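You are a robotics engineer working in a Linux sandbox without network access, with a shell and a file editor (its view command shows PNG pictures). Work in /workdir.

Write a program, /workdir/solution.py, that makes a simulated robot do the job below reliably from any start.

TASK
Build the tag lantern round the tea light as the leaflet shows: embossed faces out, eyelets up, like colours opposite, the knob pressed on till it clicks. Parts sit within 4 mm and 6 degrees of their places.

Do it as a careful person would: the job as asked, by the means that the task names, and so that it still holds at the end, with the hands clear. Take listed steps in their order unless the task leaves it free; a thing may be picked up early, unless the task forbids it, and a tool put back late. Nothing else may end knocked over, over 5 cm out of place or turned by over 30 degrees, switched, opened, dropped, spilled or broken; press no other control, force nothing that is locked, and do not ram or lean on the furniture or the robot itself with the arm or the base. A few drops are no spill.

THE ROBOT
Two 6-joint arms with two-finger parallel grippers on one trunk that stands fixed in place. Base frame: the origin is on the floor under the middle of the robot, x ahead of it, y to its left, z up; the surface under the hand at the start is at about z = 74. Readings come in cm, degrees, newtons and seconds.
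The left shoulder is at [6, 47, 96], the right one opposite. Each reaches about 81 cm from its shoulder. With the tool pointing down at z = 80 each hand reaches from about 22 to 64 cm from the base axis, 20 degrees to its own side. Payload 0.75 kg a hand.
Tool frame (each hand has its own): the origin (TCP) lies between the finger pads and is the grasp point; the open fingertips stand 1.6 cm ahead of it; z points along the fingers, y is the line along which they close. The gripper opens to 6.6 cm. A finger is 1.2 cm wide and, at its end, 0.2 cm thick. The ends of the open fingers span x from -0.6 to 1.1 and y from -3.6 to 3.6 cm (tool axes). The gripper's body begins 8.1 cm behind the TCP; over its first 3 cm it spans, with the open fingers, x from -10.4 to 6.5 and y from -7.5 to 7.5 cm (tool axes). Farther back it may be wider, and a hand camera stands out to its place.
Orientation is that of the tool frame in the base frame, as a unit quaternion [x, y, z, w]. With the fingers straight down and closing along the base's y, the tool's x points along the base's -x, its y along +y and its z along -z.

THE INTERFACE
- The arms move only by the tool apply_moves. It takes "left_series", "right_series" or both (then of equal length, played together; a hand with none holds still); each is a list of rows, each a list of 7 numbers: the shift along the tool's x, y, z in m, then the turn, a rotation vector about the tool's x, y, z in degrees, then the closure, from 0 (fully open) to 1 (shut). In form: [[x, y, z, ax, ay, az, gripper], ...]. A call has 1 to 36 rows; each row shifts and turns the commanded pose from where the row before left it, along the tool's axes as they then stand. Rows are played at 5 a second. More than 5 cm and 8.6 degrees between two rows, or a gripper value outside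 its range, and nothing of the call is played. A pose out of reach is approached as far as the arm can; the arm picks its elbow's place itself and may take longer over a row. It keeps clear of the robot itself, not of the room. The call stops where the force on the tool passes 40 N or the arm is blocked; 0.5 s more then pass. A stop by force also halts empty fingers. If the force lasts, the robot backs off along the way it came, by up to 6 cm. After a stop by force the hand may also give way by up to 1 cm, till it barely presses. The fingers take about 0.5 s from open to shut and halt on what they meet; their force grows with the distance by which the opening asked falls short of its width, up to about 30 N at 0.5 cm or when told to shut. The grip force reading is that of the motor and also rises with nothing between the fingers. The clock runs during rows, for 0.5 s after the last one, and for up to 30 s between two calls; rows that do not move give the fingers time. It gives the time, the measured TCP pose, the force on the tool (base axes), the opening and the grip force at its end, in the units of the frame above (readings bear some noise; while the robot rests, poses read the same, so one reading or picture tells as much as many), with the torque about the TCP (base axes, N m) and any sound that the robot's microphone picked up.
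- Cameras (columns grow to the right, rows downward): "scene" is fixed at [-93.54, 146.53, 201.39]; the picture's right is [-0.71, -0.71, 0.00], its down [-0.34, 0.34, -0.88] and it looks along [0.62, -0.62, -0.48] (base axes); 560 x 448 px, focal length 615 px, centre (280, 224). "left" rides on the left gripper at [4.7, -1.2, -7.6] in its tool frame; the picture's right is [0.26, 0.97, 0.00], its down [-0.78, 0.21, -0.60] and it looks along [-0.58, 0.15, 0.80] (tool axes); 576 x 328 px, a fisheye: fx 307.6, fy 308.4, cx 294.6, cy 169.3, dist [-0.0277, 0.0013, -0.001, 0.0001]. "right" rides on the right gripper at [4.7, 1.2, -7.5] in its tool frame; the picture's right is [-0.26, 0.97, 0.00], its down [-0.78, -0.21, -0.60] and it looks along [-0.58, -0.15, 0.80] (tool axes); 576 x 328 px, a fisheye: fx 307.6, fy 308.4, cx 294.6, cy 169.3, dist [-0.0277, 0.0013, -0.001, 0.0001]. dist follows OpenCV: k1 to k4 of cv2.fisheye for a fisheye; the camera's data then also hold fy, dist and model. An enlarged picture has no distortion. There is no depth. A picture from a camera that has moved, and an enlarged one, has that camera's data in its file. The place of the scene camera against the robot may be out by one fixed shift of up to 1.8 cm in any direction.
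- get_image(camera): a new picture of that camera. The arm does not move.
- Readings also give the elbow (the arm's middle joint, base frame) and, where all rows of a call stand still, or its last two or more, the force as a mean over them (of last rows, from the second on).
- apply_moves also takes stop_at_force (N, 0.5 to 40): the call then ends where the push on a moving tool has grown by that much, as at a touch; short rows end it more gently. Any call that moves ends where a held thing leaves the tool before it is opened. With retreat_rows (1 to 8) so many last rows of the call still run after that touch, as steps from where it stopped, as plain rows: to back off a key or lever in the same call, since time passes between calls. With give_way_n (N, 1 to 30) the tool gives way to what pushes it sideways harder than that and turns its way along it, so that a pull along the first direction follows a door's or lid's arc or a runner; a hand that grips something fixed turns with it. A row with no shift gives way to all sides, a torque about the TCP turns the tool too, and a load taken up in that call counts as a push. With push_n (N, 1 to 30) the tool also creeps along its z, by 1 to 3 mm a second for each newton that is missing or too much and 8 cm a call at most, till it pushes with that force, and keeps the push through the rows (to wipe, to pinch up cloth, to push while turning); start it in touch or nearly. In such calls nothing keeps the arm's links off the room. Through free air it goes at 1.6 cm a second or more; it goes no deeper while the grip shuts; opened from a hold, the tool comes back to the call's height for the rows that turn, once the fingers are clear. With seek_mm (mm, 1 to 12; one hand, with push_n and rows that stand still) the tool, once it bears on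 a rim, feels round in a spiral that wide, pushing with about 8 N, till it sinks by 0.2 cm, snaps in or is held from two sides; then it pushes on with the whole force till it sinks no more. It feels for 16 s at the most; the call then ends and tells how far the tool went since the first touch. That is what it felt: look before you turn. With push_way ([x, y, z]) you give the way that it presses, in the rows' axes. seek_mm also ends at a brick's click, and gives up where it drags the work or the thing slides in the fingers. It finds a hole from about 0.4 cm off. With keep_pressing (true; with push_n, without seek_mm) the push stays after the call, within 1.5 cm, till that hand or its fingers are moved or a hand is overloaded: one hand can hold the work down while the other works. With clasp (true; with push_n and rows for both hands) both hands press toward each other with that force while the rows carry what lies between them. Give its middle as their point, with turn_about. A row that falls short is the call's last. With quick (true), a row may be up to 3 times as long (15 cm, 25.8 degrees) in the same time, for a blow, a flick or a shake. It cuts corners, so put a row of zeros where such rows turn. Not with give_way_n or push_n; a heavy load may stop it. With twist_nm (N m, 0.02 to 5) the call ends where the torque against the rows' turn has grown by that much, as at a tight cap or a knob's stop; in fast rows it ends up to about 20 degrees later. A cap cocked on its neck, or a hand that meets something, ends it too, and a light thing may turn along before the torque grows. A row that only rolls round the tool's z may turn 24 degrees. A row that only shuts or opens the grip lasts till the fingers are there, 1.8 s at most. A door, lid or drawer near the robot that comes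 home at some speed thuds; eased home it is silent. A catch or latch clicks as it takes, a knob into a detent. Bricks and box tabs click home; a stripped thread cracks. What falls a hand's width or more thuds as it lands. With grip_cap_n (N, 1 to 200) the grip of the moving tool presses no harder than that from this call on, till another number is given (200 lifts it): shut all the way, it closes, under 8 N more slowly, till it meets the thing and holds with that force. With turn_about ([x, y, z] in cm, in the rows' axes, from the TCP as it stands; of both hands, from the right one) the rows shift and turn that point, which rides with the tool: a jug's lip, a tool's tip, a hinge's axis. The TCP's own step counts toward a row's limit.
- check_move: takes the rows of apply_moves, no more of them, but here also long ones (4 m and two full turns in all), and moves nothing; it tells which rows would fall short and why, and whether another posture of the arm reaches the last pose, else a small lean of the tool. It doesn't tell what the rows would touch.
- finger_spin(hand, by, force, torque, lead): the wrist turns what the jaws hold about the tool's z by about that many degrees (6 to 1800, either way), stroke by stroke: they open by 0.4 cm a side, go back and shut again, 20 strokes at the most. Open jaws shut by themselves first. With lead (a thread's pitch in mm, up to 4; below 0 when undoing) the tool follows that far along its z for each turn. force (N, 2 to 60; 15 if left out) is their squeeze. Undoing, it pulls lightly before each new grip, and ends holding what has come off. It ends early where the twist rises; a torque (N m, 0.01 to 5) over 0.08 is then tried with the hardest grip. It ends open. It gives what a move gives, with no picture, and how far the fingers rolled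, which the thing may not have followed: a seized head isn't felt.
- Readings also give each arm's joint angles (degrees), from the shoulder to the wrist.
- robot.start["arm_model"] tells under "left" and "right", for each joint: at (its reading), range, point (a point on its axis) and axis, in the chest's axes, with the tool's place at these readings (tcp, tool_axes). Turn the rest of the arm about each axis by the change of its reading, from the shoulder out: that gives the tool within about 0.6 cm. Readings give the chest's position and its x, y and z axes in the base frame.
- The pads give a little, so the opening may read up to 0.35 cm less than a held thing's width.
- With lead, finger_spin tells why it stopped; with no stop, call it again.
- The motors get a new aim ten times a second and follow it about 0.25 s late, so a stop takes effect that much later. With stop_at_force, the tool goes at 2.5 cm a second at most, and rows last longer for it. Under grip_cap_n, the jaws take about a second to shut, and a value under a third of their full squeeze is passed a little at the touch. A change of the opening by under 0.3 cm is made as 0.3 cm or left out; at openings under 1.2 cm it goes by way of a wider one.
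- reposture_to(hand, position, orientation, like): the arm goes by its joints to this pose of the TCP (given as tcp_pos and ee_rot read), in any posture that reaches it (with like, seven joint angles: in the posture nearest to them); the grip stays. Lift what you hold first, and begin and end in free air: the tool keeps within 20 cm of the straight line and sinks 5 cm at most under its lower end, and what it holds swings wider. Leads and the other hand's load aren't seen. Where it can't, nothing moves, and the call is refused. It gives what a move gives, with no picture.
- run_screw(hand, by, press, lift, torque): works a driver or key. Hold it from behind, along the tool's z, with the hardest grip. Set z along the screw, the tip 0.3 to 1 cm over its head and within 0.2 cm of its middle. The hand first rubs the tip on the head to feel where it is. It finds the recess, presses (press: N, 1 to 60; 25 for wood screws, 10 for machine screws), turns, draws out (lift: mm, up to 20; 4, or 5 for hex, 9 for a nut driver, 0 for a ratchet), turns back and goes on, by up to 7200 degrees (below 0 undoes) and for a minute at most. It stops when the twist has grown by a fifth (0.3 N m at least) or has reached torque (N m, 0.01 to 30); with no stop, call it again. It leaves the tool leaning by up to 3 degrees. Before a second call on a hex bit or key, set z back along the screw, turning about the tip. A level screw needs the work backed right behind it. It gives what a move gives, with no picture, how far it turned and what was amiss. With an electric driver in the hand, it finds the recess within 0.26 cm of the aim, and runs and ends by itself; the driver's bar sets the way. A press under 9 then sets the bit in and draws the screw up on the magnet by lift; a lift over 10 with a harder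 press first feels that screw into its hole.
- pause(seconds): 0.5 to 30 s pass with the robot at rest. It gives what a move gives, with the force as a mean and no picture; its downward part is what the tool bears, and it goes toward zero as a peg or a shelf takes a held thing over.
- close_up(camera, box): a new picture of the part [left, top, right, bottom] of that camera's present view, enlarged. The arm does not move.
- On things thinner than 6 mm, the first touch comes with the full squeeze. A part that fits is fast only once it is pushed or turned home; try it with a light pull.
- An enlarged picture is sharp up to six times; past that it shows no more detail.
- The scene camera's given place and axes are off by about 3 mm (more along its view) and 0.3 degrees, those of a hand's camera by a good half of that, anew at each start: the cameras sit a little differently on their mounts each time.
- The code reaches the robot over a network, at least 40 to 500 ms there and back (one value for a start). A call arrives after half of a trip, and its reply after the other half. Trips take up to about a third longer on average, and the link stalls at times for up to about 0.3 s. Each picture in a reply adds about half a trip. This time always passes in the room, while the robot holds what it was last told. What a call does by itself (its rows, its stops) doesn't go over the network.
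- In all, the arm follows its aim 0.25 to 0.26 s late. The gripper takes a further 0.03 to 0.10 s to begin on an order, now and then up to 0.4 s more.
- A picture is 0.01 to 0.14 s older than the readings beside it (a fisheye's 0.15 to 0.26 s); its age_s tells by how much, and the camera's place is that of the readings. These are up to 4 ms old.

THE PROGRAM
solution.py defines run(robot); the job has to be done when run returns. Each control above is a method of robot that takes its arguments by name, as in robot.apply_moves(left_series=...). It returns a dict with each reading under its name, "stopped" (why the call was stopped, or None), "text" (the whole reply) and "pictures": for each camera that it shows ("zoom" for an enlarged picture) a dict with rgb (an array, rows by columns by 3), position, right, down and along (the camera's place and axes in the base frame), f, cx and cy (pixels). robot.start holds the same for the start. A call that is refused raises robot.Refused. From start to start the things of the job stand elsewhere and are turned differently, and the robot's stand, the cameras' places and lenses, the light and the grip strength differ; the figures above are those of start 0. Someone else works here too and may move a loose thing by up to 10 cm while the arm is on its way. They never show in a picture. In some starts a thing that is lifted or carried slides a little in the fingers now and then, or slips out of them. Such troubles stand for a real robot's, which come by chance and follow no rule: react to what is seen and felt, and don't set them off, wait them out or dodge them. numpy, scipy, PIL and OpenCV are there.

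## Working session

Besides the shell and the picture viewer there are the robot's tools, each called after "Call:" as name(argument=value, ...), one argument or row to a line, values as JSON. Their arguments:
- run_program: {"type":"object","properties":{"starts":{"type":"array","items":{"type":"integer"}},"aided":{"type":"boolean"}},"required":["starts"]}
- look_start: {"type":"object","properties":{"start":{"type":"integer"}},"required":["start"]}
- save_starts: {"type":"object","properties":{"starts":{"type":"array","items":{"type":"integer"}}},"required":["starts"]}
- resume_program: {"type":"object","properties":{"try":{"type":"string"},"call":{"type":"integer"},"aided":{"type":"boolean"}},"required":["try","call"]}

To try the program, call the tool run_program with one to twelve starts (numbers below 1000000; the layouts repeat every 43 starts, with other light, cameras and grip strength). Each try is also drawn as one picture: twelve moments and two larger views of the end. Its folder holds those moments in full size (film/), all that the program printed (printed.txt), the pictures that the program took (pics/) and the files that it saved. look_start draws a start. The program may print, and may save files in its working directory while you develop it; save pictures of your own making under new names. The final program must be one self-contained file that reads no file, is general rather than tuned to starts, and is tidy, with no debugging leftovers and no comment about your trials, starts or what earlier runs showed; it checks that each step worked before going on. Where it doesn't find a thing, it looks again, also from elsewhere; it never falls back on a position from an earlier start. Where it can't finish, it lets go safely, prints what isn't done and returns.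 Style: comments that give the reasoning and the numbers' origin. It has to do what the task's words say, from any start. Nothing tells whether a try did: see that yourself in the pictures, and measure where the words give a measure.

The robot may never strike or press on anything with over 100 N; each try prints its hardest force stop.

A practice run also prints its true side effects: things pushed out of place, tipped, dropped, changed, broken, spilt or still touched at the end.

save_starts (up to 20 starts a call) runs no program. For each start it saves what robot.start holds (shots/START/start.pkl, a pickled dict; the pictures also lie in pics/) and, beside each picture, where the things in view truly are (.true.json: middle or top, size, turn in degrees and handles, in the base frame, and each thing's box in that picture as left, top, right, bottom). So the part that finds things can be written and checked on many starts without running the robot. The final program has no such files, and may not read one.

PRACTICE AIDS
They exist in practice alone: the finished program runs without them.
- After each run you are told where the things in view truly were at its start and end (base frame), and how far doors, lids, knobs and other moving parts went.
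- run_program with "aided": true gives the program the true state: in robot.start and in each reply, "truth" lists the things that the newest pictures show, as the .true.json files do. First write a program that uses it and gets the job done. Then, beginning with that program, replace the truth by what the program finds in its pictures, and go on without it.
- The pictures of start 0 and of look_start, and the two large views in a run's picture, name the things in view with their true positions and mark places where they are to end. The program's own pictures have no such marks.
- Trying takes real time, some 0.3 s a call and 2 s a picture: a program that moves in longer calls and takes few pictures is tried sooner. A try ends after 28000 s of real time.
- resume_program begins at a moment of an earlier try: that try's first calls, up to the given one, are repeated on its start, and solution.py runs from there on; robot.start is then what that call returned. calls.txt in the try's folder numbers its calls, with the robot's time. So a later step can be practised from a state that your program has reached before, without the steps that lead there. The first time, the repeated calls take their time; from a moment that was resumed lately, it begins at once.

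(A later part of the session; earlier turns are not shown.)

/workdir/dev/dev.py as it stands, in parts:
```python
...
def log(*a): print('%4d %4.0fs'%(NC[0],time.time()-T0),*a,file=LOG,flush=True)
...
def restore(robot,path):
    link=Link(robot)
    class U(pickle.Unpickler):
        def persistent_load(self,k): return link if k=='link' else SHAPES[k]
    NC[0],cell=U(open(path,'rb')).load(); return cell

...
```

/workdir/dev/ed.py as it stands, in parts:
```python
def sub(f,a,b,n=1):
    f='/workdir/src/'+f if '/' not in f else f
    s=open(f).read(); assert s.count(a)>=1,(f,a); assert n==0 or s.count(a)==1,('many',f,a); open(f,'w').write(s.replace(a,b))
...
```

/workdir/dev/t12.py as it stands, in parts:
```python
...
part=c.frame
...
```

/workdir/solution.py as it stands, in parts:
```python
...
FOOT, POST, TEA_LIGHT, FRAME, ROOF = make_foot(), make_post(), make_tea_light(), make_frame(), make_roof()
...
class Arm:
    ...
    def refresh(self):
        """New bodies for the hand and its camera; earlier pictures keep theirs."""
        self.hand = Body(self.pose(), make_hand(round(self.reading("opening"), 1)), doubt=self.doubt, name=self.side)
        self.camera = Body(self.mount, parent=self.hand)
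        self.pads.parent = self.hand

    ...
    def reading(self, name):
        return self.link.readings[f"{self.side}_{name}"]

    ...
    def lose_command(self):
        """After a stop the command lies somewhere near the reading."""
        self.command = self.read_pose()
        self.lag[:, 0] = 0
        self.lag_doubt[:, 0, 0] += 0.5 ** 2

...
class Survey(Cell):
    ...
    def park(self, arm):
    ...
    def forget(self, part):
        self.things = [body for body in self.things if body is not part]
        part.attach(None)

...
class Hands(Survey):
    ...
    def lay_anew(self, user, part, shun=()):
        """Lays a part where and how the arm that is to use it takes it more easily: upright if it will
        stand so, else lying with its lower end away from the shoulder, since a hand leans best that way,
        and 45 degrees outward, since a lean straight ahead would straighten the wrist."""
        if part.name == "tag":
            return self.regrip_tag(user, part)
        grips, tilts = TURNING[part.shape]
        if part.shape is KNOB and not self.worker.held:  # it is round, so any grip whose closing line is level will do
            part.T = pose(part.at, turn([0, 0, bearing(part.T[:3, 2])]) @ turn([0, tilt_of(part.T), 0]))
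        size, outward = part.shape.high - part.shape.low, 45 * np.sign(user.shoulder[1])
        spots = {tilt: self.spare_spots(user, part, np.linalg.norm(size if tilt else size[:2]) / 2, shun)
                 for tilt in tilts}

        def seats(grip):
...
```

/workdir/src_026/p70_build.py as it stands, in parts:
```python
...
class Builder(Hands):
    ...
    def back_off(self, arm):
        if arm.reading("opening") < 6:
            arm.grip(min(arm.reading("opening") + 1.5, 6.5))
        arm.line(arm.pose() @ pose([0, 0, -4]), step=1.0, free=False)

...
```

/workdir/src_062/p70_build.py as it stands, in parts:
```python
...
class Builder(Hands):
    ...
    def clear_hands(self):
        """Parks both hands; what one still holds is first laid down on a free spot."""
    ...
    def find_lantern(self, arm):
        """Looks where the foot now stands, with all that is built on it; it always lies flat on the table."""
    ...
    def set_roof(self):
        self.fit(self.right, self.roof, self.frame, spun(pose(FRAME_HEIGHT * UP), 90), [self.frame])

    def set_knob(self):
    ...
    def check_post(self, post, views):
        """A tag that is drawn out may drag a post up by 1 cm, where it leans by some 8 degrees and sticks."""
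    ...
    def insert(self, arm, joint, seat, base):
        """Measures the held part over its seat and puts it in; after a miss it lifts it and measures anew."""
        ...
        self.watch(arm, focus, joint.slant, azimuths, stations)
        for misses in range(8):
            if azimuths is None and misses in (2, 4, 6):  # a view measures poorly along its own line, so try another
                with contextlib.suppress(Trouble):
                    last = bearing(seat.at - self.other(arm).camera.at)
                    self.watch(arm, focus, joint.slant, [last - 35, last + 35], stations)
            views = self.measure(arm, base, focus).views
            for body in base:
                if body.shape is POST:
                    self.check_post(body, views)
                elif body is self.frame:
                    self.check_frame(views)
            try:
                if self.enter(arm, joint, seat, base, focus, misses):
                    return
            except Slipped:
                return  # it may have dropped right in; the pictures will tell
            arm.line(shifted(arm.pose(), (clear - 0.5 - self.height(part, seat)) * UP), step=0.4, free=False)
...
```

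View /workdir/chk/r.png

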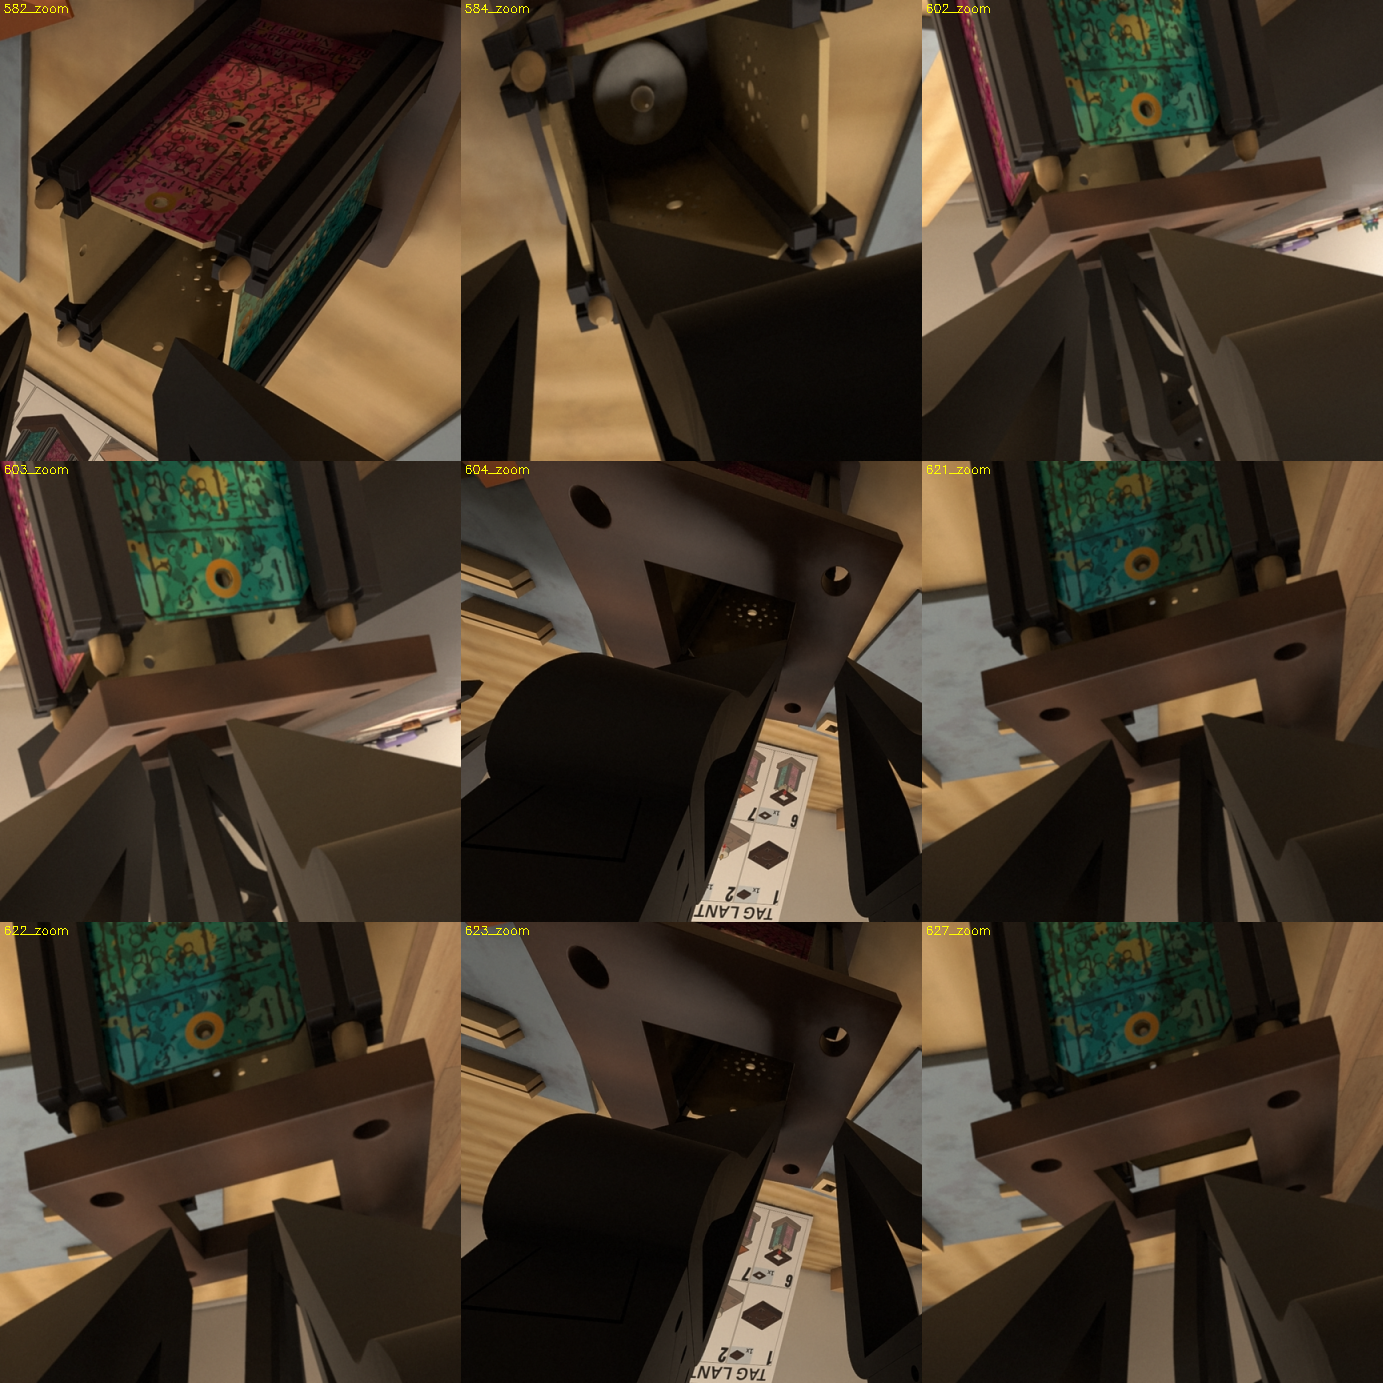

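```bash
cd /workdir; cat dev/dev.py; ls dev; ls runs/057_start594 | head -30; cat runs/056_start594/printed.txt; tail -3 runs/056_start594/calls.txt; sed -n 575,600p runs/056_start594/calls.txt; cat runs/057_start594/solution.py | head -40
```

```text
"""instrumentation for the src program"""
from load import *
import load, io, traceback, os
LOG=open('log.txt','w'); CALLS=open('moves.txt','w'); NC=[0]; T0=time.time(); TRUTH={}; NSAVE=[0]; SAVE=[True]
def log(*a): print('%4d %4.0fs'%(NC[0],time.time()-T0),*a,file=LOG,flush=True)
def save(name,ims,cols=None,sc=1.):
    if not SAVE[0]: return
    NSAVE[0]+=1; sheet(ims,cols or min(len(ims),4),sc,out='v%04d_%03d_%s.jpg'%(NC[0],NSAVE[0],name.replace(' ','')))
_call=Link.call
def call(self,control,**kw):
    NC[0]+=1; r=_call(self,control,**kw)
    for t in r.get('truth') or []:
        L=TRUTH.setdefault(t['name'],[]); L[:]=[u for u in L if ('post' in t['name'] or 'tag' in t['name']) and 'board' not in t['name'] and np.linalg.norm(np.subtract(u['centre'],t['centre']))>2]+[t]
    if 'time_s' in r:
        side='left' if 'left_series' in kw else 'right'
        print(NC[0],control,side,len(kw.get(side+'_series',[])),{k:v for k,v in kw.items() if 'series' not in k},'t',r['time_s'],r[side+'_tcp_pos'],'q',r[side+'_joint angles'],'F',r[side+'_contact_force'],'op',r[side+'_opening'],'STOP '+str(r['stopped']) if r['stopped'] else '',[l for l in r['text'].split('\n') if not l.startswith(('time_s','left_','right_','chest','truth','left joints allow','right joints allow'))],file=CALLS,flush=True)
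    return r
Link.call=call
MID={'foot':-1.1,'tea light':1.8,'frame':.5,'roof':1.575,'knob':0,'post':6.7,'tag':5.4}
def err(part):
    key={'post':'grooved','tag':'pierced','roof':'copper'}.get(part.name,part.name); c=apply(part.world,[0,0,MID[part.name]])
    ts=[t for n,L in TRUTH.items() if key in n for t in L]
    s='%s at %s yaw %.0f tilt %.1f'%(part.name,c,yaw_of(part.world),tilt_of(part.world))
    if not ts: return s
    t=min(ts,key=lambda t:np.linalg.norm(c-t['centre']))
    return s+' | err %s yaw %.0f true tilt %s'%(c-t['centre'],wrap(yaw_of(part.world)-t['yaw'],90),t['tilt'])
def after(cls,name):
    def deco(g):
        f=getattr(cls,name)
        def w(self,*a,**k):
            r=f(self,*a,**k); g(self,r,*a,**k); return r
        setattr(cls,name,w)
    return deco
LAST=[None]
@after(Fit,'polish')
def _(self,r,*a,**k): LAST[0]=self
def show(name,F=None,sc=1.):
    F=F or LAST[0]; save(name,[overlay(v,F.targets) for v in F.views],sc=sc)
@after(Survey,'examine')
def _(self,r,arm,part,look,place): log('  examine',part.name,len(look.turns),place,'share %.2f'%r[0]); save('ex_'+part.name,[overlay(r[1],[part])])
@after(Survey,'solve_offsets')
def _(self,r,s):
    if len(s)==6: log('offsets',self.left.offsets,self.right.offsets,'misfit %.1f'%r,err(self.foot))
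@after(Survey,'inspect')
def _(self,r,arm,part,look,place): log('inspect',r,np.array(LAST[0].support()),err(part)); show('in_'+part.name)
@after(Survey,'find_board')
def _(self,r,*a): log('board',[round(LAST[0].support(p)[0],2) for p in r],err(r[0]),err(r[-1])); show('board')
@after(Survey,'overlook')
def _(self,r,*a): save('over',[v.rgb[::-1,::-1,::-1].clip(0,255).astype('u1') for v in r])
SEAT=[None]
def before(cls,name):
    def deco(g):
        f=getattr(cls,name)
        def w(self,*a,**k):
            g(self,*a,**k); return f(self,*a,**k)
        setattr(cls,name,w)
    return deco
def grip_text(G):
    z=G[:3,2]; return 'lean %.0f toward %.0f x %s'%(np.arccos(np.clip(-z[2],-1,1))/RAD,bearing(z),G[:3,0])
@after(Hands,'plan')
def _(self,r,arm,part,*a):
    if r is None: log('plan NONE',part.name); dump(f'fail_{NC[0]}_plan',self); return
    log('plan',arm.side,part.name,'pick',grip_text(part.world@r[0]),'seat',grip_text(r[2]@r[0]),r[2][:3,3],'tilt',round(tilt_of(r[2])),'q',*[q.round() for q in (arm.posture(part.world@r[0]),arm.posture(r[2]@r[0])) if q is not None])
@before(Builder,'recover')
def _(self,part,trouble):
    log('!! RECOVER',part.name,repr(trouble),[f'{f.name}:{f.lineno}' for f in traceback.extract_tb(trouble.__traceback__) if f.name!='w'])
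    checkpoint(self,'rec%d'%NC[0])
    if isinstance(trouble,Lost) and LAST[0]: log('   support',np.array(LAST[0].support())); show('lost')
@after(Arm,'bear_down')
def _(self,r,j,d): log('  bear %.1f'%d,difference(self.pose(),self.pose(j)),'F',self.reading('contact_force'),self.reading('ft_torque'),r['stopped'] or '',[l for l in r['text'].split('\n') if 'heard' in l])
@after(Hands,'take')
def _(self,r,arm,part,*a): log('took',np.array(LAST[0].support()),'open',arm.reading('opening'),'F',arm.reading('contact_force'),err(part))
@before(Arm,'settle')
def _(self,T,within=0,*a,**k):
    if within==.1: show('take'); log('  at grip',np.array(LAST[0].support()),err(LAST[0].targets[0]))
@after(Arm,'settle')
def _(self,r,T,within=0,tries=0,point=(0,0,0)): log('  settled',(apply(self.pose(),point)-apply(T,point))*10,'mm')
@before(Builder,'insert')
def _(self,arm,joint,seat,base): SEAT[0]=(seat,base,joint,arm.held)
def rel(self):
    seat,base,joint,part=SEAT[0]; e=inverse(self.aim(seat,base))@part.world
    return 'rel %s %s'%(e[:3,3]-[0,0,joint.depth],turn_of(e).round(1))
@after(Hands,'measure')
def _(self,F,arm,base,*a,**k):
    log('  measure',rel(self),*(['grooves',np.array([apply(inverse(arm.held.world)@p.world,(POST_LENGTH-1)*UP)[:2] for p in base]).round(2).tolist()] if arm.held.name=='tag' else []),'own/side',*['%.2f/%d'%Fit(vs,[arm.held],[arm.pads]).support() for vs in ([v for v in F.views if v.camera is arm.camera],[v for v in F.views if v.camera is not arm.camera])],'sup',[round(F.support(b)[0],2) for b in F.targets],'pads',arm.pads.T[:3,3],turn_of(arm.pads.T).round(1),'tops',[(apply(b.T,POST_LENGTH*UP)[:2]-PITCH*np.sign(b.T[:2,3])).round(2).tolist() for b in base if b.shape is POST]); show('m_'+arm.held.name,F)
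@after(Arm,'line')
def _(self,r,*poses,**k):
    if k.get('free',True)==False: log('  touchy line miss',difference(self.pose(),poses[-1]),'F',self.reading('contact_force'))
@after(Builder,'confirm')
def _(self,r,arm,part,seat):
    e=inverse(seat.world)@part.world; log('confirm',r,e[:3,3],turn_of(e).round(1),np.array(LAST[0].support(part)),err(part)); show('c_'+part.name)
@after(Hands,'line_up')
def _(self,r,arm,goal,points,within):
    grip=arm.pads.T@arm.held.T; m=points.mean(0); z=apply(goal,m)[2]; pt=apply(grip,m)
    log('  lined up',((apply(inverse(goal)@arm.pose(arm.dipped(arm.joints(),pt,z))@grip,points)-points)[:,:2]*10).round(1).tolist(),rel(self))
@after(Hands,'dip')
def _(self,r,arm,d): log('  dipped',rel(self),'F',arm.reading('contact_force'))
@after(Hands,'side_views')
def _(self,r,*a): log('  side %.2f'%LAST[0].support()[0],err(self.foot))
KD=[]
@after(Arm,'play')
def _(self,r,*a,**k):
    q=self.joints(); c=self.kinematics.solve(self.command,q)
    if c is None or r['stopped']: return
    T,P,A=self.kinematics.chain(q); F=np.array(self.reading('contact_force')); M=np.array(self.reading('ft_torque'))
    KD.append(np.r_[self.side=='left',c-q,np.cross(A,(T[:3,3]-P)/100)@F+A@M])
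    if len(KD)%20==0: np.save('kd.npy',KD)
@after(Builder,'find_lantern')
def _(self,r,arm): log('foot',np.array(LAST[0].support()),err(self.foot))
@after(Builder,'building_place')
def _(self,r,*a): log('place',bool(a),r[:2,3],round(yaw_of(r)),r is self.foot.T)
@after(Builder,'fit')
def _(self,r,arm,part,*a): checkpoint(self,'%02d'%len(self.built))
SHAPES={k:v for k,v in vars(load).items() if isinstance(v,Shape)}
class P(pickle.Pickler):
    def persistent_id(self,o):
        if isinstance(o,Link): return 'link'
        if isinstance(o,Shape):
            for k,v in SHAPES.items():
                if v is o: return k
def checkpoint(cell,name):
    with open(f'cp_{name}.pkl','wb') as f: P(f).dump((NC[0],cell))
    log('== checkpoint',name)
def dump(name,cell,*extra):
    with open(f'{name}.pkl','wb') as f: P(f).dump(({k:v for k,v in cell.link.readings.items() if k not in('pictures','truth')},cell,extra))
def offline(path):
    class R: start={}
    link=Link(R)
    class U(pickle.Unpickler):
        def persistent_load(self,k): return link if k=='link' else SHAPES[k]
    link.readings,cell,extra=U(open(path,'rb')).load(); return cell,extra
def dump_on_trouble(cls,name):
    f=getattr(cls,name)
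    def w(self,*a,**k):
        try: return f(self,*a,**k)
        except Trouble as t:
            log('!!',name,t)
            try: dump(f'fail_{NC[0]}_{name}',self,[list(x) if hasattr(x,'__next__') else x for x in a],k)
            except Exception as e: log('no dump',e)
            raise
    setattr(cls,name,w)
for n in ('travel','viewpoint'): dump_on_trouble(Cell,n)
def restore(robot,path):
    link=Link(robot)
    class U(pickle.Unpickler):
        def persistent_load(self,k): return link if k=='link' else SHAPES[k]
    NC[0],cell=U(open(path,'rb')).load(); return cell

@after(Survey,'find_mount')
def _(self,r,arm): log('mount',arm.side,np.array(LAST[0].support()),(inverse(LAST[0].start[0])@arm.mount)[:3,3])
@after(Hands,'find_in_hand')
def _(self,r,arm):
    F=Fit(LAST[0].views,[arm.held],[arm.pads,self.other(arm).hand]); F.search(2).run(); log('in hand',np.array(F.support()),arm.pads.T[:3,3],turn_of(arm.pads.T).round(1),err(arm.held)); show('inhand',F)
@after(Survey,'look_again')
def _(self,r,arm,part): log('look again',r,np.array(LAST[0].support()),err(part)); show('again')
@after(Hands,'set_down')
def _(self,r,arm,seat): log('set down',err(arm.held),'F',arm.reading('contact_force'))
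@after(Builder,'right_post')
def _(self,r,arm,post): log('righted',arm.side,err(post))
_cp=Builder.check_post
def check_post(self,post,views):
    s=Fit(views,[post],[post]).support(); last=LAST[0]
    try: _cp(self,post,views)
    finally:
        if s[0]<.6: log('  check post',np.array(s),(post.T-self.seats[post])[:3,3],round(tilt_of(post.T),1))
Builder.check_post=check_post
_cf=Builder.check_frame
def check_frame(self,views):
    try: _cf(self,views)
    finally:
        f=self.frame; T,d=f.T,f.doubt; f.doubt=np.array([.3,.3,.3,3,3,2]); s=Fit(views,[f],[f]).run().support()
        log('  check frame',np.array(s),'tilt %.1f'%tilt_of(f.T),err(f)); f.T,f.doubt=T,d
Builder.check_frame=check_frame
__pycache__
a1.py
a2.py
a3.py
a4.py
a5.py
a6.py
a7.py
b1.py
b2.py
b3.py
b4.py
b5.py
b6.py
dev.py
dims.py
drop.py
e1.py
e2.py
ed.py
exp.py
f2.py
f3.py
f4.py
f5.py
feas.py
fingerP.npy
fit0.py
full.py
lib0.py
lib1.py
load.py
lu.py
m1.py
m2.py
m3.py
m4.py
make.sh
meas.py
o2.py
over.py
ps.py
r619.py
r624.py
replay.py
splay.py
summ.sh
surv.py
t1.py
t10.py
t11.py
t12.py
t2.py
t3.py
t4.py
t5.py
t6.py
t7.py
t8.py
t9.py
thr.py
truths.py
tumble.py
wb.py
wb2.py
wb3.py
wb4.py
calls.txt
cp_02.pkl
cp_03.pkl
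cp_04.pkl
cp_05.pkl
cp_06.pkl
cp_07.pkl
cp_08.pkl
cp_09.pkl
cp_10.pkl
cp_11.pkl
cp_12.pkl
cp_13.pkl
film
film.png
kd.npy
log.txt
moves.txt
pics
printed.txt
solution.py
v0006_001_ex_foot.jpg
v0009_002_ex_foot.jpg
v0012_003_ex_foot.jpg
v0016_004_ex_foot.jpg
v0019_005_ex_foot.jpg
v0022_006_ex_foot.jpg
v0031_007_over.jpg
v0040_008_over.jpg
v0043_009_board.jpg
roof: the roof has slipped out of the fingers; trying again
roof: no grip on the roof is free and within reach; trying again
roof: no grip on the roof is free and within reach; trying again
roof: no grip on the roof is free and within reach; trying again
roof: no grip on the roof is free and within reach; trying again
roof: no grip on the roof is free and within reach; trying again
roof: no grip on the roof is free and within reach; trying again
roof: no grip on the roof is free and within reach; trying again
roof: no grip on the roof is free and within reach; trying again
roof: no grip on the roof is free and within reach; trying again
roof: no grip on the roof is free and within reach; trying again
roof: no grip on the roof is free and within reach; trying again
Stopped: the roof could not be put in its place. Not done: roof (1 to go), knob (1 to go), the knob's click.
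695 1224.2 s apply_moves
696 1225.7 s apply_moves
697 1227.0 s apply_moves
575 939.8 s close_up
576 947.2 s apply_moves
577 948.4 s apply_moves
578 955.3 s apply_moves
579 955.5 s close_up
580 957.1 s apply_moves
581 957.2 s close_up
582 958.6 s apply_moves
583 959.7 s apply_moves
584 961.5 s apply_moves
585 963.1 s apply_moves
586 964.2 s apply_moves
587 966.2 s apply_moves
588 969.9 s pause
589 971.1 s apply_moves
590 972.4 s apply_moves
591 974.5 s apply_moves
592 976.5 s apply_moves
593 977.8 s apply_moves
594 983.7 s apply_moves
595 983.8 s get_image
596 986.6 s apply_moves
597 986.7 s get_image
598 989.5 s apply_moves
599 989.6 s get_image
600 992.8 s apply_moves
import sys; sys.path.insert(0,'/workdir/dev')
from dev import *
def run(robot):
    try:
        c=Builder(robot); c.build(); c.clear_hands(); log('ALL DONE')
    except Exception: log(traceback.format_exc())
```

```bash
cd /workdir; cat > dev/r594.py <<'E'
import sys; sys.path.insert(0,'/workdir/dev')
from dev import *
def run(robot):
    try:
        c=restore(robot,'/workdir/runs/057_start594/cp_11.pkl')
        for arm in (c.left,c.right): arm.lose_command(); arm.seen_error=np.eye(4); arm.closure=1-arm.reading('opening')/6.55; arm.refresh()
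        c.worker=c.right
        c.back_off(c.right); c.park(c.right)
        c.find_lantern(c.left); c.park(c.left)
        c.forget(c.roof)
        c.set_roof(); c.set_knob(); c.clear_hands(); log('ALL DONE')
    except Exception: log(traceback.format_exc())
E
cd dev; PYTHONPATH=. python - <<'E'
from ed import *
sub('p70_build.py','''                if body.shape is POST:
                    self.check_post(body, views)''','''                if part.name == "tag":
                    self.check_post(body, views)''')
E
cd ..; grep -n -B4 -A4 "self.check_post" src/p70_build.py; cp dev/r594.py solution.py
```

```text
399-                    self.watch(arm, focus, joint.slant, [last - 35, last + 35], stations)
400-            views = self.measure(arm, base, focus).views
401-            for body in base:
402-                if part.name == "tag":
403:                    self.check_post(body, views)
404-                elif body is self.frame:
405-                    self.check_frame(views)
406-            try:
407-                if self.enter(arm, joint, seat, base, focus, misses):
```

Call:
resume_program(
  try="056_start594",
  call=588,
  aided=true,
)

```text
start 594: the program ran to its end; ended at 1850 s after 332 calls; force stops 0; side effects: none; picture: runs/063_start594/film.png
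truly, at the start (base frame, cm): lantern foot middle [53.0, 1.7, 75.1], turned -7.0 degrees; battery tea light middle [48.5, 21.5, 76.6], turned -44.0 degrees; grooved post middle [56.1, 32.9, 81.5], turned -96.0 degrees; grooved post middle [55.5, 27.0, 81.5], turned -96.0 degrees; grooved post middle [54.9, 21.0, 81.5], turned -96.0 degrees; grooved post middle [54.3, 15.0, 81.5], turned -96.0 degrees; pink pierced tag middle [48.0, -20.2, 80.2], turned -91.0 degrees; teal pierced tag middle [47.9, -31.2, 80.2], turned -91.0 degrees; pink pierced tag middle [53.9, -31.3, 80.2], turned -91.0 degrees; teal pierced tag middle [54.0, -20.3, 80.2], turned -91.0 degrees; lantern top frame middle [46.0, 31.7, 76.1], turned -24.0 degrees; copper roof middle [34.7, -15.2, 77.5], turned 159.0 degrees; roof knob middle [48.4, -37.1, 75.9], turned 85.0 degrees; lantern tag board middle [44.0, -25.7, 75.5], turned -91.0 degrees; lantern post board middle [46.7, 24.8, 75.1], turned -96.0 degrees
truly, at the end (base frame, cm): lantern foot middle [34.8, -5.6, 75.1], turned 9.0 degrees; grooved post middle [31.2, -3.0, 81.3], turned -171.0 degrees; grooved post middle [37.4, -2.0, 81.3], turned -171.0 degrees; grooved post middle [32.2, -9.2, 81.3], turned -171.0 degrees; teal pierced tag middle [35.3, -8.7, 81.6], turned 9.0 degrees; pink pierced tag middle [31.7, -6.1, 81.6], turned -81.0 degrees; teal pierced tag middle [34.3, -2.4, 81.6], turned -171.0 degrees; lantern top frame middle [34.9, -5.6, 87.7], turned -171.0 degrees; copper roof middle [35.7, -32.2, 77.0], turned 149.0 degrees; roof knob middle [47.9, -37.2, 75.9], turned 86.0 degrees; lantern tag board middle [43.4, -25.8, 75.5], turned -91.0 degrees; lantern post board middle [46.0, 24.8, 75.1], turned -96.0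 degrees
```

```bash
cd /workdir; cp solution_062.py solution.py; d=$(ls -d runs/063_*); grep -v -E "settled|touchy|examine|bear " $d/log.txt | cut -c1-260 | head -90
```

```text
 676  410s foot [  0.91 518.  ] foot at [35.24 -5.29 75.1 ] yaw 10 tilt 0.0 | err [0.44 0.31 0.  ] yaw 1 true tilt 0
 689  423s inspect False [  0.18 260.  ] roof at [ 49.46 -49.11  77.61] yaw 53 tilt 8.1 | err [2.66 4.49 1.41] yaw -42 true tilt 131
 692  425s inspect False [  0.17 260.  ] roof at [ 43.54 -48.21  76.8 ] yaw 7 tilt 6.7 | err [-3.26  5.39  0.6 ] yaw 2 true tilt 131
 695  427s inspect False [  0.26 260.  ] roof at [ 49.92 -53.25  76.92] yaw 49 tilt 10.8 | err [3.12 0.35 0.72] yaw 44 true tilt 131
 707  437s inspect False [  0.19 260.  ] roof at [ 48.69 -51.43  77.06] yaw 6 tilt 5.6 | err [1.89 2.17 0.86] yaw 1 true tilt 131
 710  439s inspect False [  0.22 260.  ] roof at [ 46.27 -52.14  78.66] yaw 48 tilt 13.5 | err [-0.53  1.46  2.46] yaw 43 true tilt 131
 713  441s inspect False [  0.18 260.  ] roof at [ 51.12 -51.    76.45] yaw 8 tilt 13.2 | err [4.32 2.6  0.25] yaw 3 true tilt 131
 725  450s inspect False [  0.22 260.  ] roof at [33.57 -0.12 77.24] yaw 9 tilt 3.1 | err [-13.23  53.48   1.04] yaw 4 true tilt 131
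 737  464s inspect False [  0.32 103.  ] roof at [ 48.13 -48.51  77.58] yaw -123 tilt 102.0 | err [1.33 5.09 1.38] yaw -38 true tilt 131
 740  472s inspect False [  0.25 252.  ] roof at [ 45.01 -48.4   79.24] yaw 52 tilt 56.0 | err [-1.79  5.2   3.04] yaw -43 true tilt 131
 745  505s inspect True [  0.77 308.  ] roof at [ 47.42 -53.18  76.46] yaw 6 tilt 131.0 | err [0.62 0.42 0.26] yaw 1 true tilt 131
 745  505s plan NONE roof
 745  505s plan NONE roof
 745  506s plan right roof pick lean 24 toward -84 x [ 0.1  -0.91  0.41] seat lean 24 toward 150 x [-0.79  0.46  0.41] [ 46.49 -47.64  77.38] tilt 131 q [  6.  29. 107. -33.  51. -70.] [-6. 41. 84.  9. 80. 17.]
 752  518s   at grip [  1. 236.] roof at [ 47.55 -53.12  76.36] yaw 6 tilt 131.0 | err [0.75 0.48 0.16] yaw 1 true tilt 131
 754  519s took [  0.57 236.  ] open 4.15 F [0.5, 0.8, 3.9] roof at [ 47.63 -53.14  76.37] yaw 7 tilt 130.7 | err [0.73 0.46 0.17] yaw 2 true tilt 131
 759  526s set down roof at [ 45.44 -46.94  76.4 ] yaw -120 tilt 130.7 | err [0.74 0.16 0.2 ] yaw 1 true tilt 134 F [-5.0, 0.6, 4.7]
 766  553s inspect True [  0.33 520.  ] roof at [ 45.64 -46.97  76.38] yaw 60 tilt 131.0 | err [0.74 0.23 0.18] yaw 1 true tilt 131
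 766  553s plan NONE roof
 766  553s plan NONE roof
 766  554s plan right roof pick lean 1 toward -54 x [-0.87  0.49 -0.02] seat lean 1 toward -30 x [-0.87  0.5  -0.02] [ 37.49 -32.64  78.2 ] tilt 131 q [ -1.  27. 106.  -2.  49.  27.] [ 24.  17. 121.  -2.  44.  52.]
 773  562s   at grip [  0.95 391.  ] roof at [ 45.69 -47.02  76.29] yaw 60 tilt 131.3 | err [0.79 0.18 0.09] yaw 1 true tilt 131
 776  564s took [  0.28 391.  ] open 4.15 F [0.8, -0.3, 2.7] roof at [ 45.65 -46.98  76.21] yaw 61 tilt 131.0 | err [0.85 0.12 0.01] yaw 2 true tilt 131
 781  570s set down roof at [ 36.48 -32.11  77.  ] yaw 60 tilt 131.3 | err [ 0.78  0.19 -0.  ] yaw 1 true tilt 131 F [-2.7, 0.0, 5.3]
 788  598s inspect True [  0.72 489.  ] roof at [ 36.41 -32.14  77.17] yaw 151 tilt 131.0 | err [0.71 0.16 0.17] yaw 1 true tilt 131
 788  598s plan NONE roof
 788  598s plan NONE roof
 788  598s plan right roof pick lean 1 toward -36 x [-0.87  0.49 -0.02] seat lean 1 toward -30 x [-0.87  0.5  -0.02] [ 40.49 -47.64  77.38] tilt 131 q [ 24.  17. 121.  -2.  44.  51.] [ -2.  18. 121.  -1.  42.  26.]
 795  607s   at grip [  0.88 379.  ] roof at [ 36.48 -32.12  77.11] yaw 151 tilt 131.3 | err [0.78 0.18 0.11] yaw 1 true tilt 131
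 796  608s took [  0.1 432. ] open 4.15 F [0.8, 0.6, 4.3] roof at [ 36.47 -32.25  77.08] yaw 151 tilt 131.3 | err [0.77 0.25 0.08] yaw 2 true tilt 131
 801  614s set down roof at [ 39.56 -47.01  76.21] yaw 151 tilt 131.0 | err [0.86 0.09 0.01] yaw 2 true tilt 131 F [0.6, -0.7, 3.4]
 808  642s inspect True [  0.86 520.  ] roof at [ 39.44 -46.97  76.36] yaw 150 tilt 131.2 | err [0.74 0.13 0.16] yaw 1 true tilt 131
 808  642s plan NONE roof
 808  642s plan NONE roof
 808  643s plan right roof pick lean 1 toward -45 x [-0.87  0.5  -0.02] seat lean 1 toward 30 x [-0.87 -0.5  -0.02] [ 37.49 -31.36  78.2 ] tilt 131 q [ -1.  18. 121.  -2.  42.  27.] [ 26.  18. 119.  -0.  44.  -6.]
 815  652s   at grip [  0.92 379.  ] roof at [ 39.5  -46.98  76.3 ] yaw 150 tilt 131.3 | err [0.8  0.12 0.1 ] yaw 1 true tilt 131
 817  653s took [  0.14 373.  ] open 4.14 F [-0.9, -0.9, 0.1] roof at [ 39.42 -46.97  76.23] yaw 150 tilt 131.2 | err [0.82 0.13 0.03] yaw 1 true tilt 131
 822  659s set down roof at [ 36.6  -32.08  77.08] yaw -150 tilt 130.8 | err [0.8  0.42 0.08] yaw 2 true tilt 131 F [0.1, -1.2, 4.1]
 829  687s inspect True [  0.1 504. ] roof at [ 36.55 -32.13  77.2 ] yaw -150 tilt 130.7 | err [0.75 0.37 0.2 ] yaw 1 true tilt 131
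 829  687s plan NONE roof
 829  687s plan NONE roof
 829  688s plan right roof pick lean 1 toward 15 x [-0.86 -0.51 -0.01] seat lean 1 toward -30 x [-0.87  0.5  -0.02] [ 37.49 -32.64  78.2 ] tilt 131 q [ 26.  18. 119.  -1.  44.  -7.] [ 24.  17. 121.  -2.  44.  52.]
 836  696s   at grip [  0.81 372.  ] roof at [ 36.59 -32.11  77.13] yaw -149 tilt 131.1 | err [0.79 0.39 0.13] yaw 2 true tilt 131
 839  698s took [  0.33 373.  ] open 4.15 F [0.2, -0.9, 0.1] roof at [ 36.64 -32.08  77.16] yaw -149 tilt 131.1 | err [0.74 0.42 0.16] yaw 1 true tilt 131
 844  704s set down roof at [ 36.46 -31.98  77.07] yaw 150 tilt 130.8 | err [0.76 0.22 0.07] yaw 1 true tilt 131 F [-1.4, -1.1, 4.9]
 851  733s inspect True [  0.77 488.  ] roof at [ 36.35 -32.05  77.18] yaw 149 tilt 131.2 | err [0.65 0.15 0.18] yaw 0 true tilt 131
 851  733s plan NONE roof
 851  733s plan NONE roof
 851  734s plan right roof pick lean 1 toward -48 x [ 0.86 -0.5   0.02] seat lean 1 toward -90 x [ 0.   -1.    0.02] [ 48.38 -48.28  77.38] tilt 131 q [  25.   16.  122.   -2.   43. -126.] [ -2.  29. 102.  -2.  51. -93.]
 858  745s   at grip [  0.89 246.  ] roof at [ 36.41 -32.02  77.16] yaw 149 tilt 131.3 | err [0.71 0.18 0.16] yaw 0 true tilt 131
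 861  747s took [  0.81 246.  ] open 4.14 F [3.3, 2.4, 0.5] roof at [ 36.39 -31.98  77.12] yaw 150 tilt 131.2 | err [0.69 0.22 0.12] yaw 1 true tilt 131
 866  753s set down roof at [ 48.25 -46.76  76.32] yaw 90 tilt 130.4 | err [0.65 0.04 0.12] yaw 1 true tilt 130 F [-6.2, 1.4, 7.6]
 873  781s inspect True [  0.45 431.  ] roof at [ 48.22 -46.72  76.33] yaw 0 tilt 131.6 | err [0.62 0.08 0.13] yaw 1 true tilt 131
 873  781s plan NONE roof
 873  781s plan NONE roof
 873  782s plan right roof pick lean 2 toward -99 x [ 0.   -1.    0.03] seat lean 1 toward -90 x [-0.   -1.    0.02] [ 42.38 -48.28  77.38] tilt 131 q [ -1.  28. 102.  -3.  51. -92.] [ -2.  20. 117.  -2.  44. -93.]
 881  792s   at grip [  0.82 243.  ] roof at [ 48.22 -46.75  76.29] yaw -0 tilt 132.0 | err [0.62 0.05 0.09] yaw 1 true tilt 131
 884  794s took [  0.42 244.  ] open 4.14 F [2.1, 0.4, -0.5] roof at [ 48.23 -46.79  76.25] yaw -0 tilt 132.0 | err [0.73 0.11 0.05] yaw 1 true tilt 131
 889  800s set down roof at [ 42.48 -47.    76.32] yaw 0 tilt 131.0 | err [0.68 0.   0.12] yaw 0 true tilt 130 F [-1.0, 0.4, 5.8]
 896  828s inspect True [  0.77 431.  ] roof at [ 42.42 -47.02  76.33] yaw -90 tilt 131.6 | err [0.62 0.08 0.13] yaw 0 true tilt 131
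 896  828s plan NONE roof
 896  828s plan NONE roof
 896  828s plan right roof pick lean 2 toward -97 x [ 0.01 -1.    0.03] seat lean 1 toward -90 x [-0.   -1.    0.02] [ 36.38 -48.28  77.38] tilt 131 q [ -1.  20. 117.  -3.  45. -93.] [ -2.  13. 131.  -2.  38. -93.]
 904  839s   at grip [  0.82 247.  ] roof at [ 42.44 -47.03  76.31] yaw -90 tilt 131.9 | err [0.64 0.07 0.11] yaw 0 true tilt 131
 907  840s took [  0.57 247.  ] open 4.14 F [-0.9, -0.1, 0.1] roof at [ 42.4  -47.    76.33] yaw -90 tilt 131.8 | err [0.7  0.   0.13] yaw 1 true tilt 131
 912  845s set down roof at [ 36.48 -47.11  76.37] yaw -90 tilt 131.0 | err [ 0.78 -0.01  0.17] yaw 1 true tilt 132 F [-1.7, -1.8, 11.1]
 919  873s inspect True [  0.75 431.  ] roof at [ 36.28 -47.12  76.44] yaw 0 tilt 131.6 | err [ 0.58 -0.02  0.24] yaw 1 true tilt 131
 919  873s plan NONE roof
 919  873s plan NONE roof
 919  874s plan right roof pick lean 2 toward -102 x [ 0.01 -1.    0.03] seat lean 1 toward -90 x [-0.   -1.    0.02] [ 36.38 -33.28  78.2 ] tilt 131 q [ -2.  12. 131.  -3.  39. -92.] [ 25.  15. 124.  -2.  43. -67.]
 926  885s   at grip [  0.8 250. ] roof at [ 36.38 -47.16  76.38] yaw -0 tilt 132.0 | err [ 0.68 -0.06  0.18] yaw 1 true tilt 131
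 928  886s took [  0.58 250.  ] open 4.14 F [0.3, -0.2, 1.1] roof at [ 36.38 -47.09  76.37] yaw 0 tilt 131.9 | err [0.68 0.11 0.17] yaw 1 true tilt 131
 933  891s set down roof at [ 36.51 -32.28  77.14] yaw -0 tilt 131.4 | err [0.61 0.22 0.14] yaw 1 true tilt 131 F [-6.2, -3.2, 6.0]
 940  920s inspect True [  0.13 387.  ] roof at [ 36.59 -32.07  77.34] yaw -90 tilt 131.0 | err [0.69 0.43 0.34] yaw 2 true tilt 131
 940  920s plan NONE roof
 940  920s plan NONE roof
 940  921s plan right roof pick lean 24 toward 82 x [0.02 0.91 0.41] seat lean 24 toward 150 x [-0.79  0.46  0.41] [ 37.49 -32.64  78.2 ] tilt 131 q [  8.  13. 133.  43.  36.  61.] [ 14.  28. 107.  18.  66.  30.]
 947  930s   at grip [  0.91 269.  ] roof at [ 36.49 -32.25  77.14] yaw -90 tilt 131.4 | err [0.59 0.25 0.14] yaw 2 true tilt 131
 950  931s took [  0.45 264.  ] open 4.14 F [-0.5, 0.2, 1.0] roof at [ 36.53 -32.17  77.21] yaw -90 tilt 131.1 | err [0.63 0.23 0.21] yaw 1 true tilt 131
 955  936s set down roof at [ 36.51 -32.18  77.05] yaw -30 tilt 131.1 | err [0.71 0.12 0.05] yaw 1 true tilt 131 F [-6.2, -1.5, 3.7]
 962  963s inspect True [  0.8 489. ] roof at [ 36.47 -32.13  77.18] yaw 150 tilt 131.0 | err [0.67 0.17 0.18] yaw 1 true tilt 131
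 962  963s plan NONE roof
 962  963s plan NONE roof
 962  964s plan right roof pick lean 1 toward -38 x [-0.87  0.5  -0.02] seat lean 1 toward -30 x [-0.87  0.5  -0.02] [ 37.49 -32.64  78.2 ] tilt 131 q [ 24.  17. 121.  -2.  44.  52.] [ 24.  17. 121.  -2.  44.  52.]
 969  971s   at grip [  0.86 360.  ] roof at [ 36.54 -32.12  77.11] yaw 150 tilt 131.3 | err [0.74 0.18 0.11] yaw 1 true tilt 131
 971  972s took [  0.34 360.  ] open 4.14 F [0.5, 0.1, -0.1] roof at [ 36.49 -32.15  77.01] yaw 150 tilt 131.5 | err [0.69 0.25 0.01] yaw 1 true tilt 132
 976  976s set down roof at [ 36.5  -32.02  77.  ] yaw 150 tilt 131.1 | err [ 0.8   0.18 -0.  ] yaw 1 true tilt 131 F [0.0, 1.2, 3.3]
 983 1001s inspect True [  0.67 486.  ] roof at [ 36.44 -32.02  77.16] yaw 150 tilt 131.3 | err [0.74 0.18 0.16] yaw 1 true tilt 131
 983 1001s plan NONE roof
 983 1001s plan NONE roof
```

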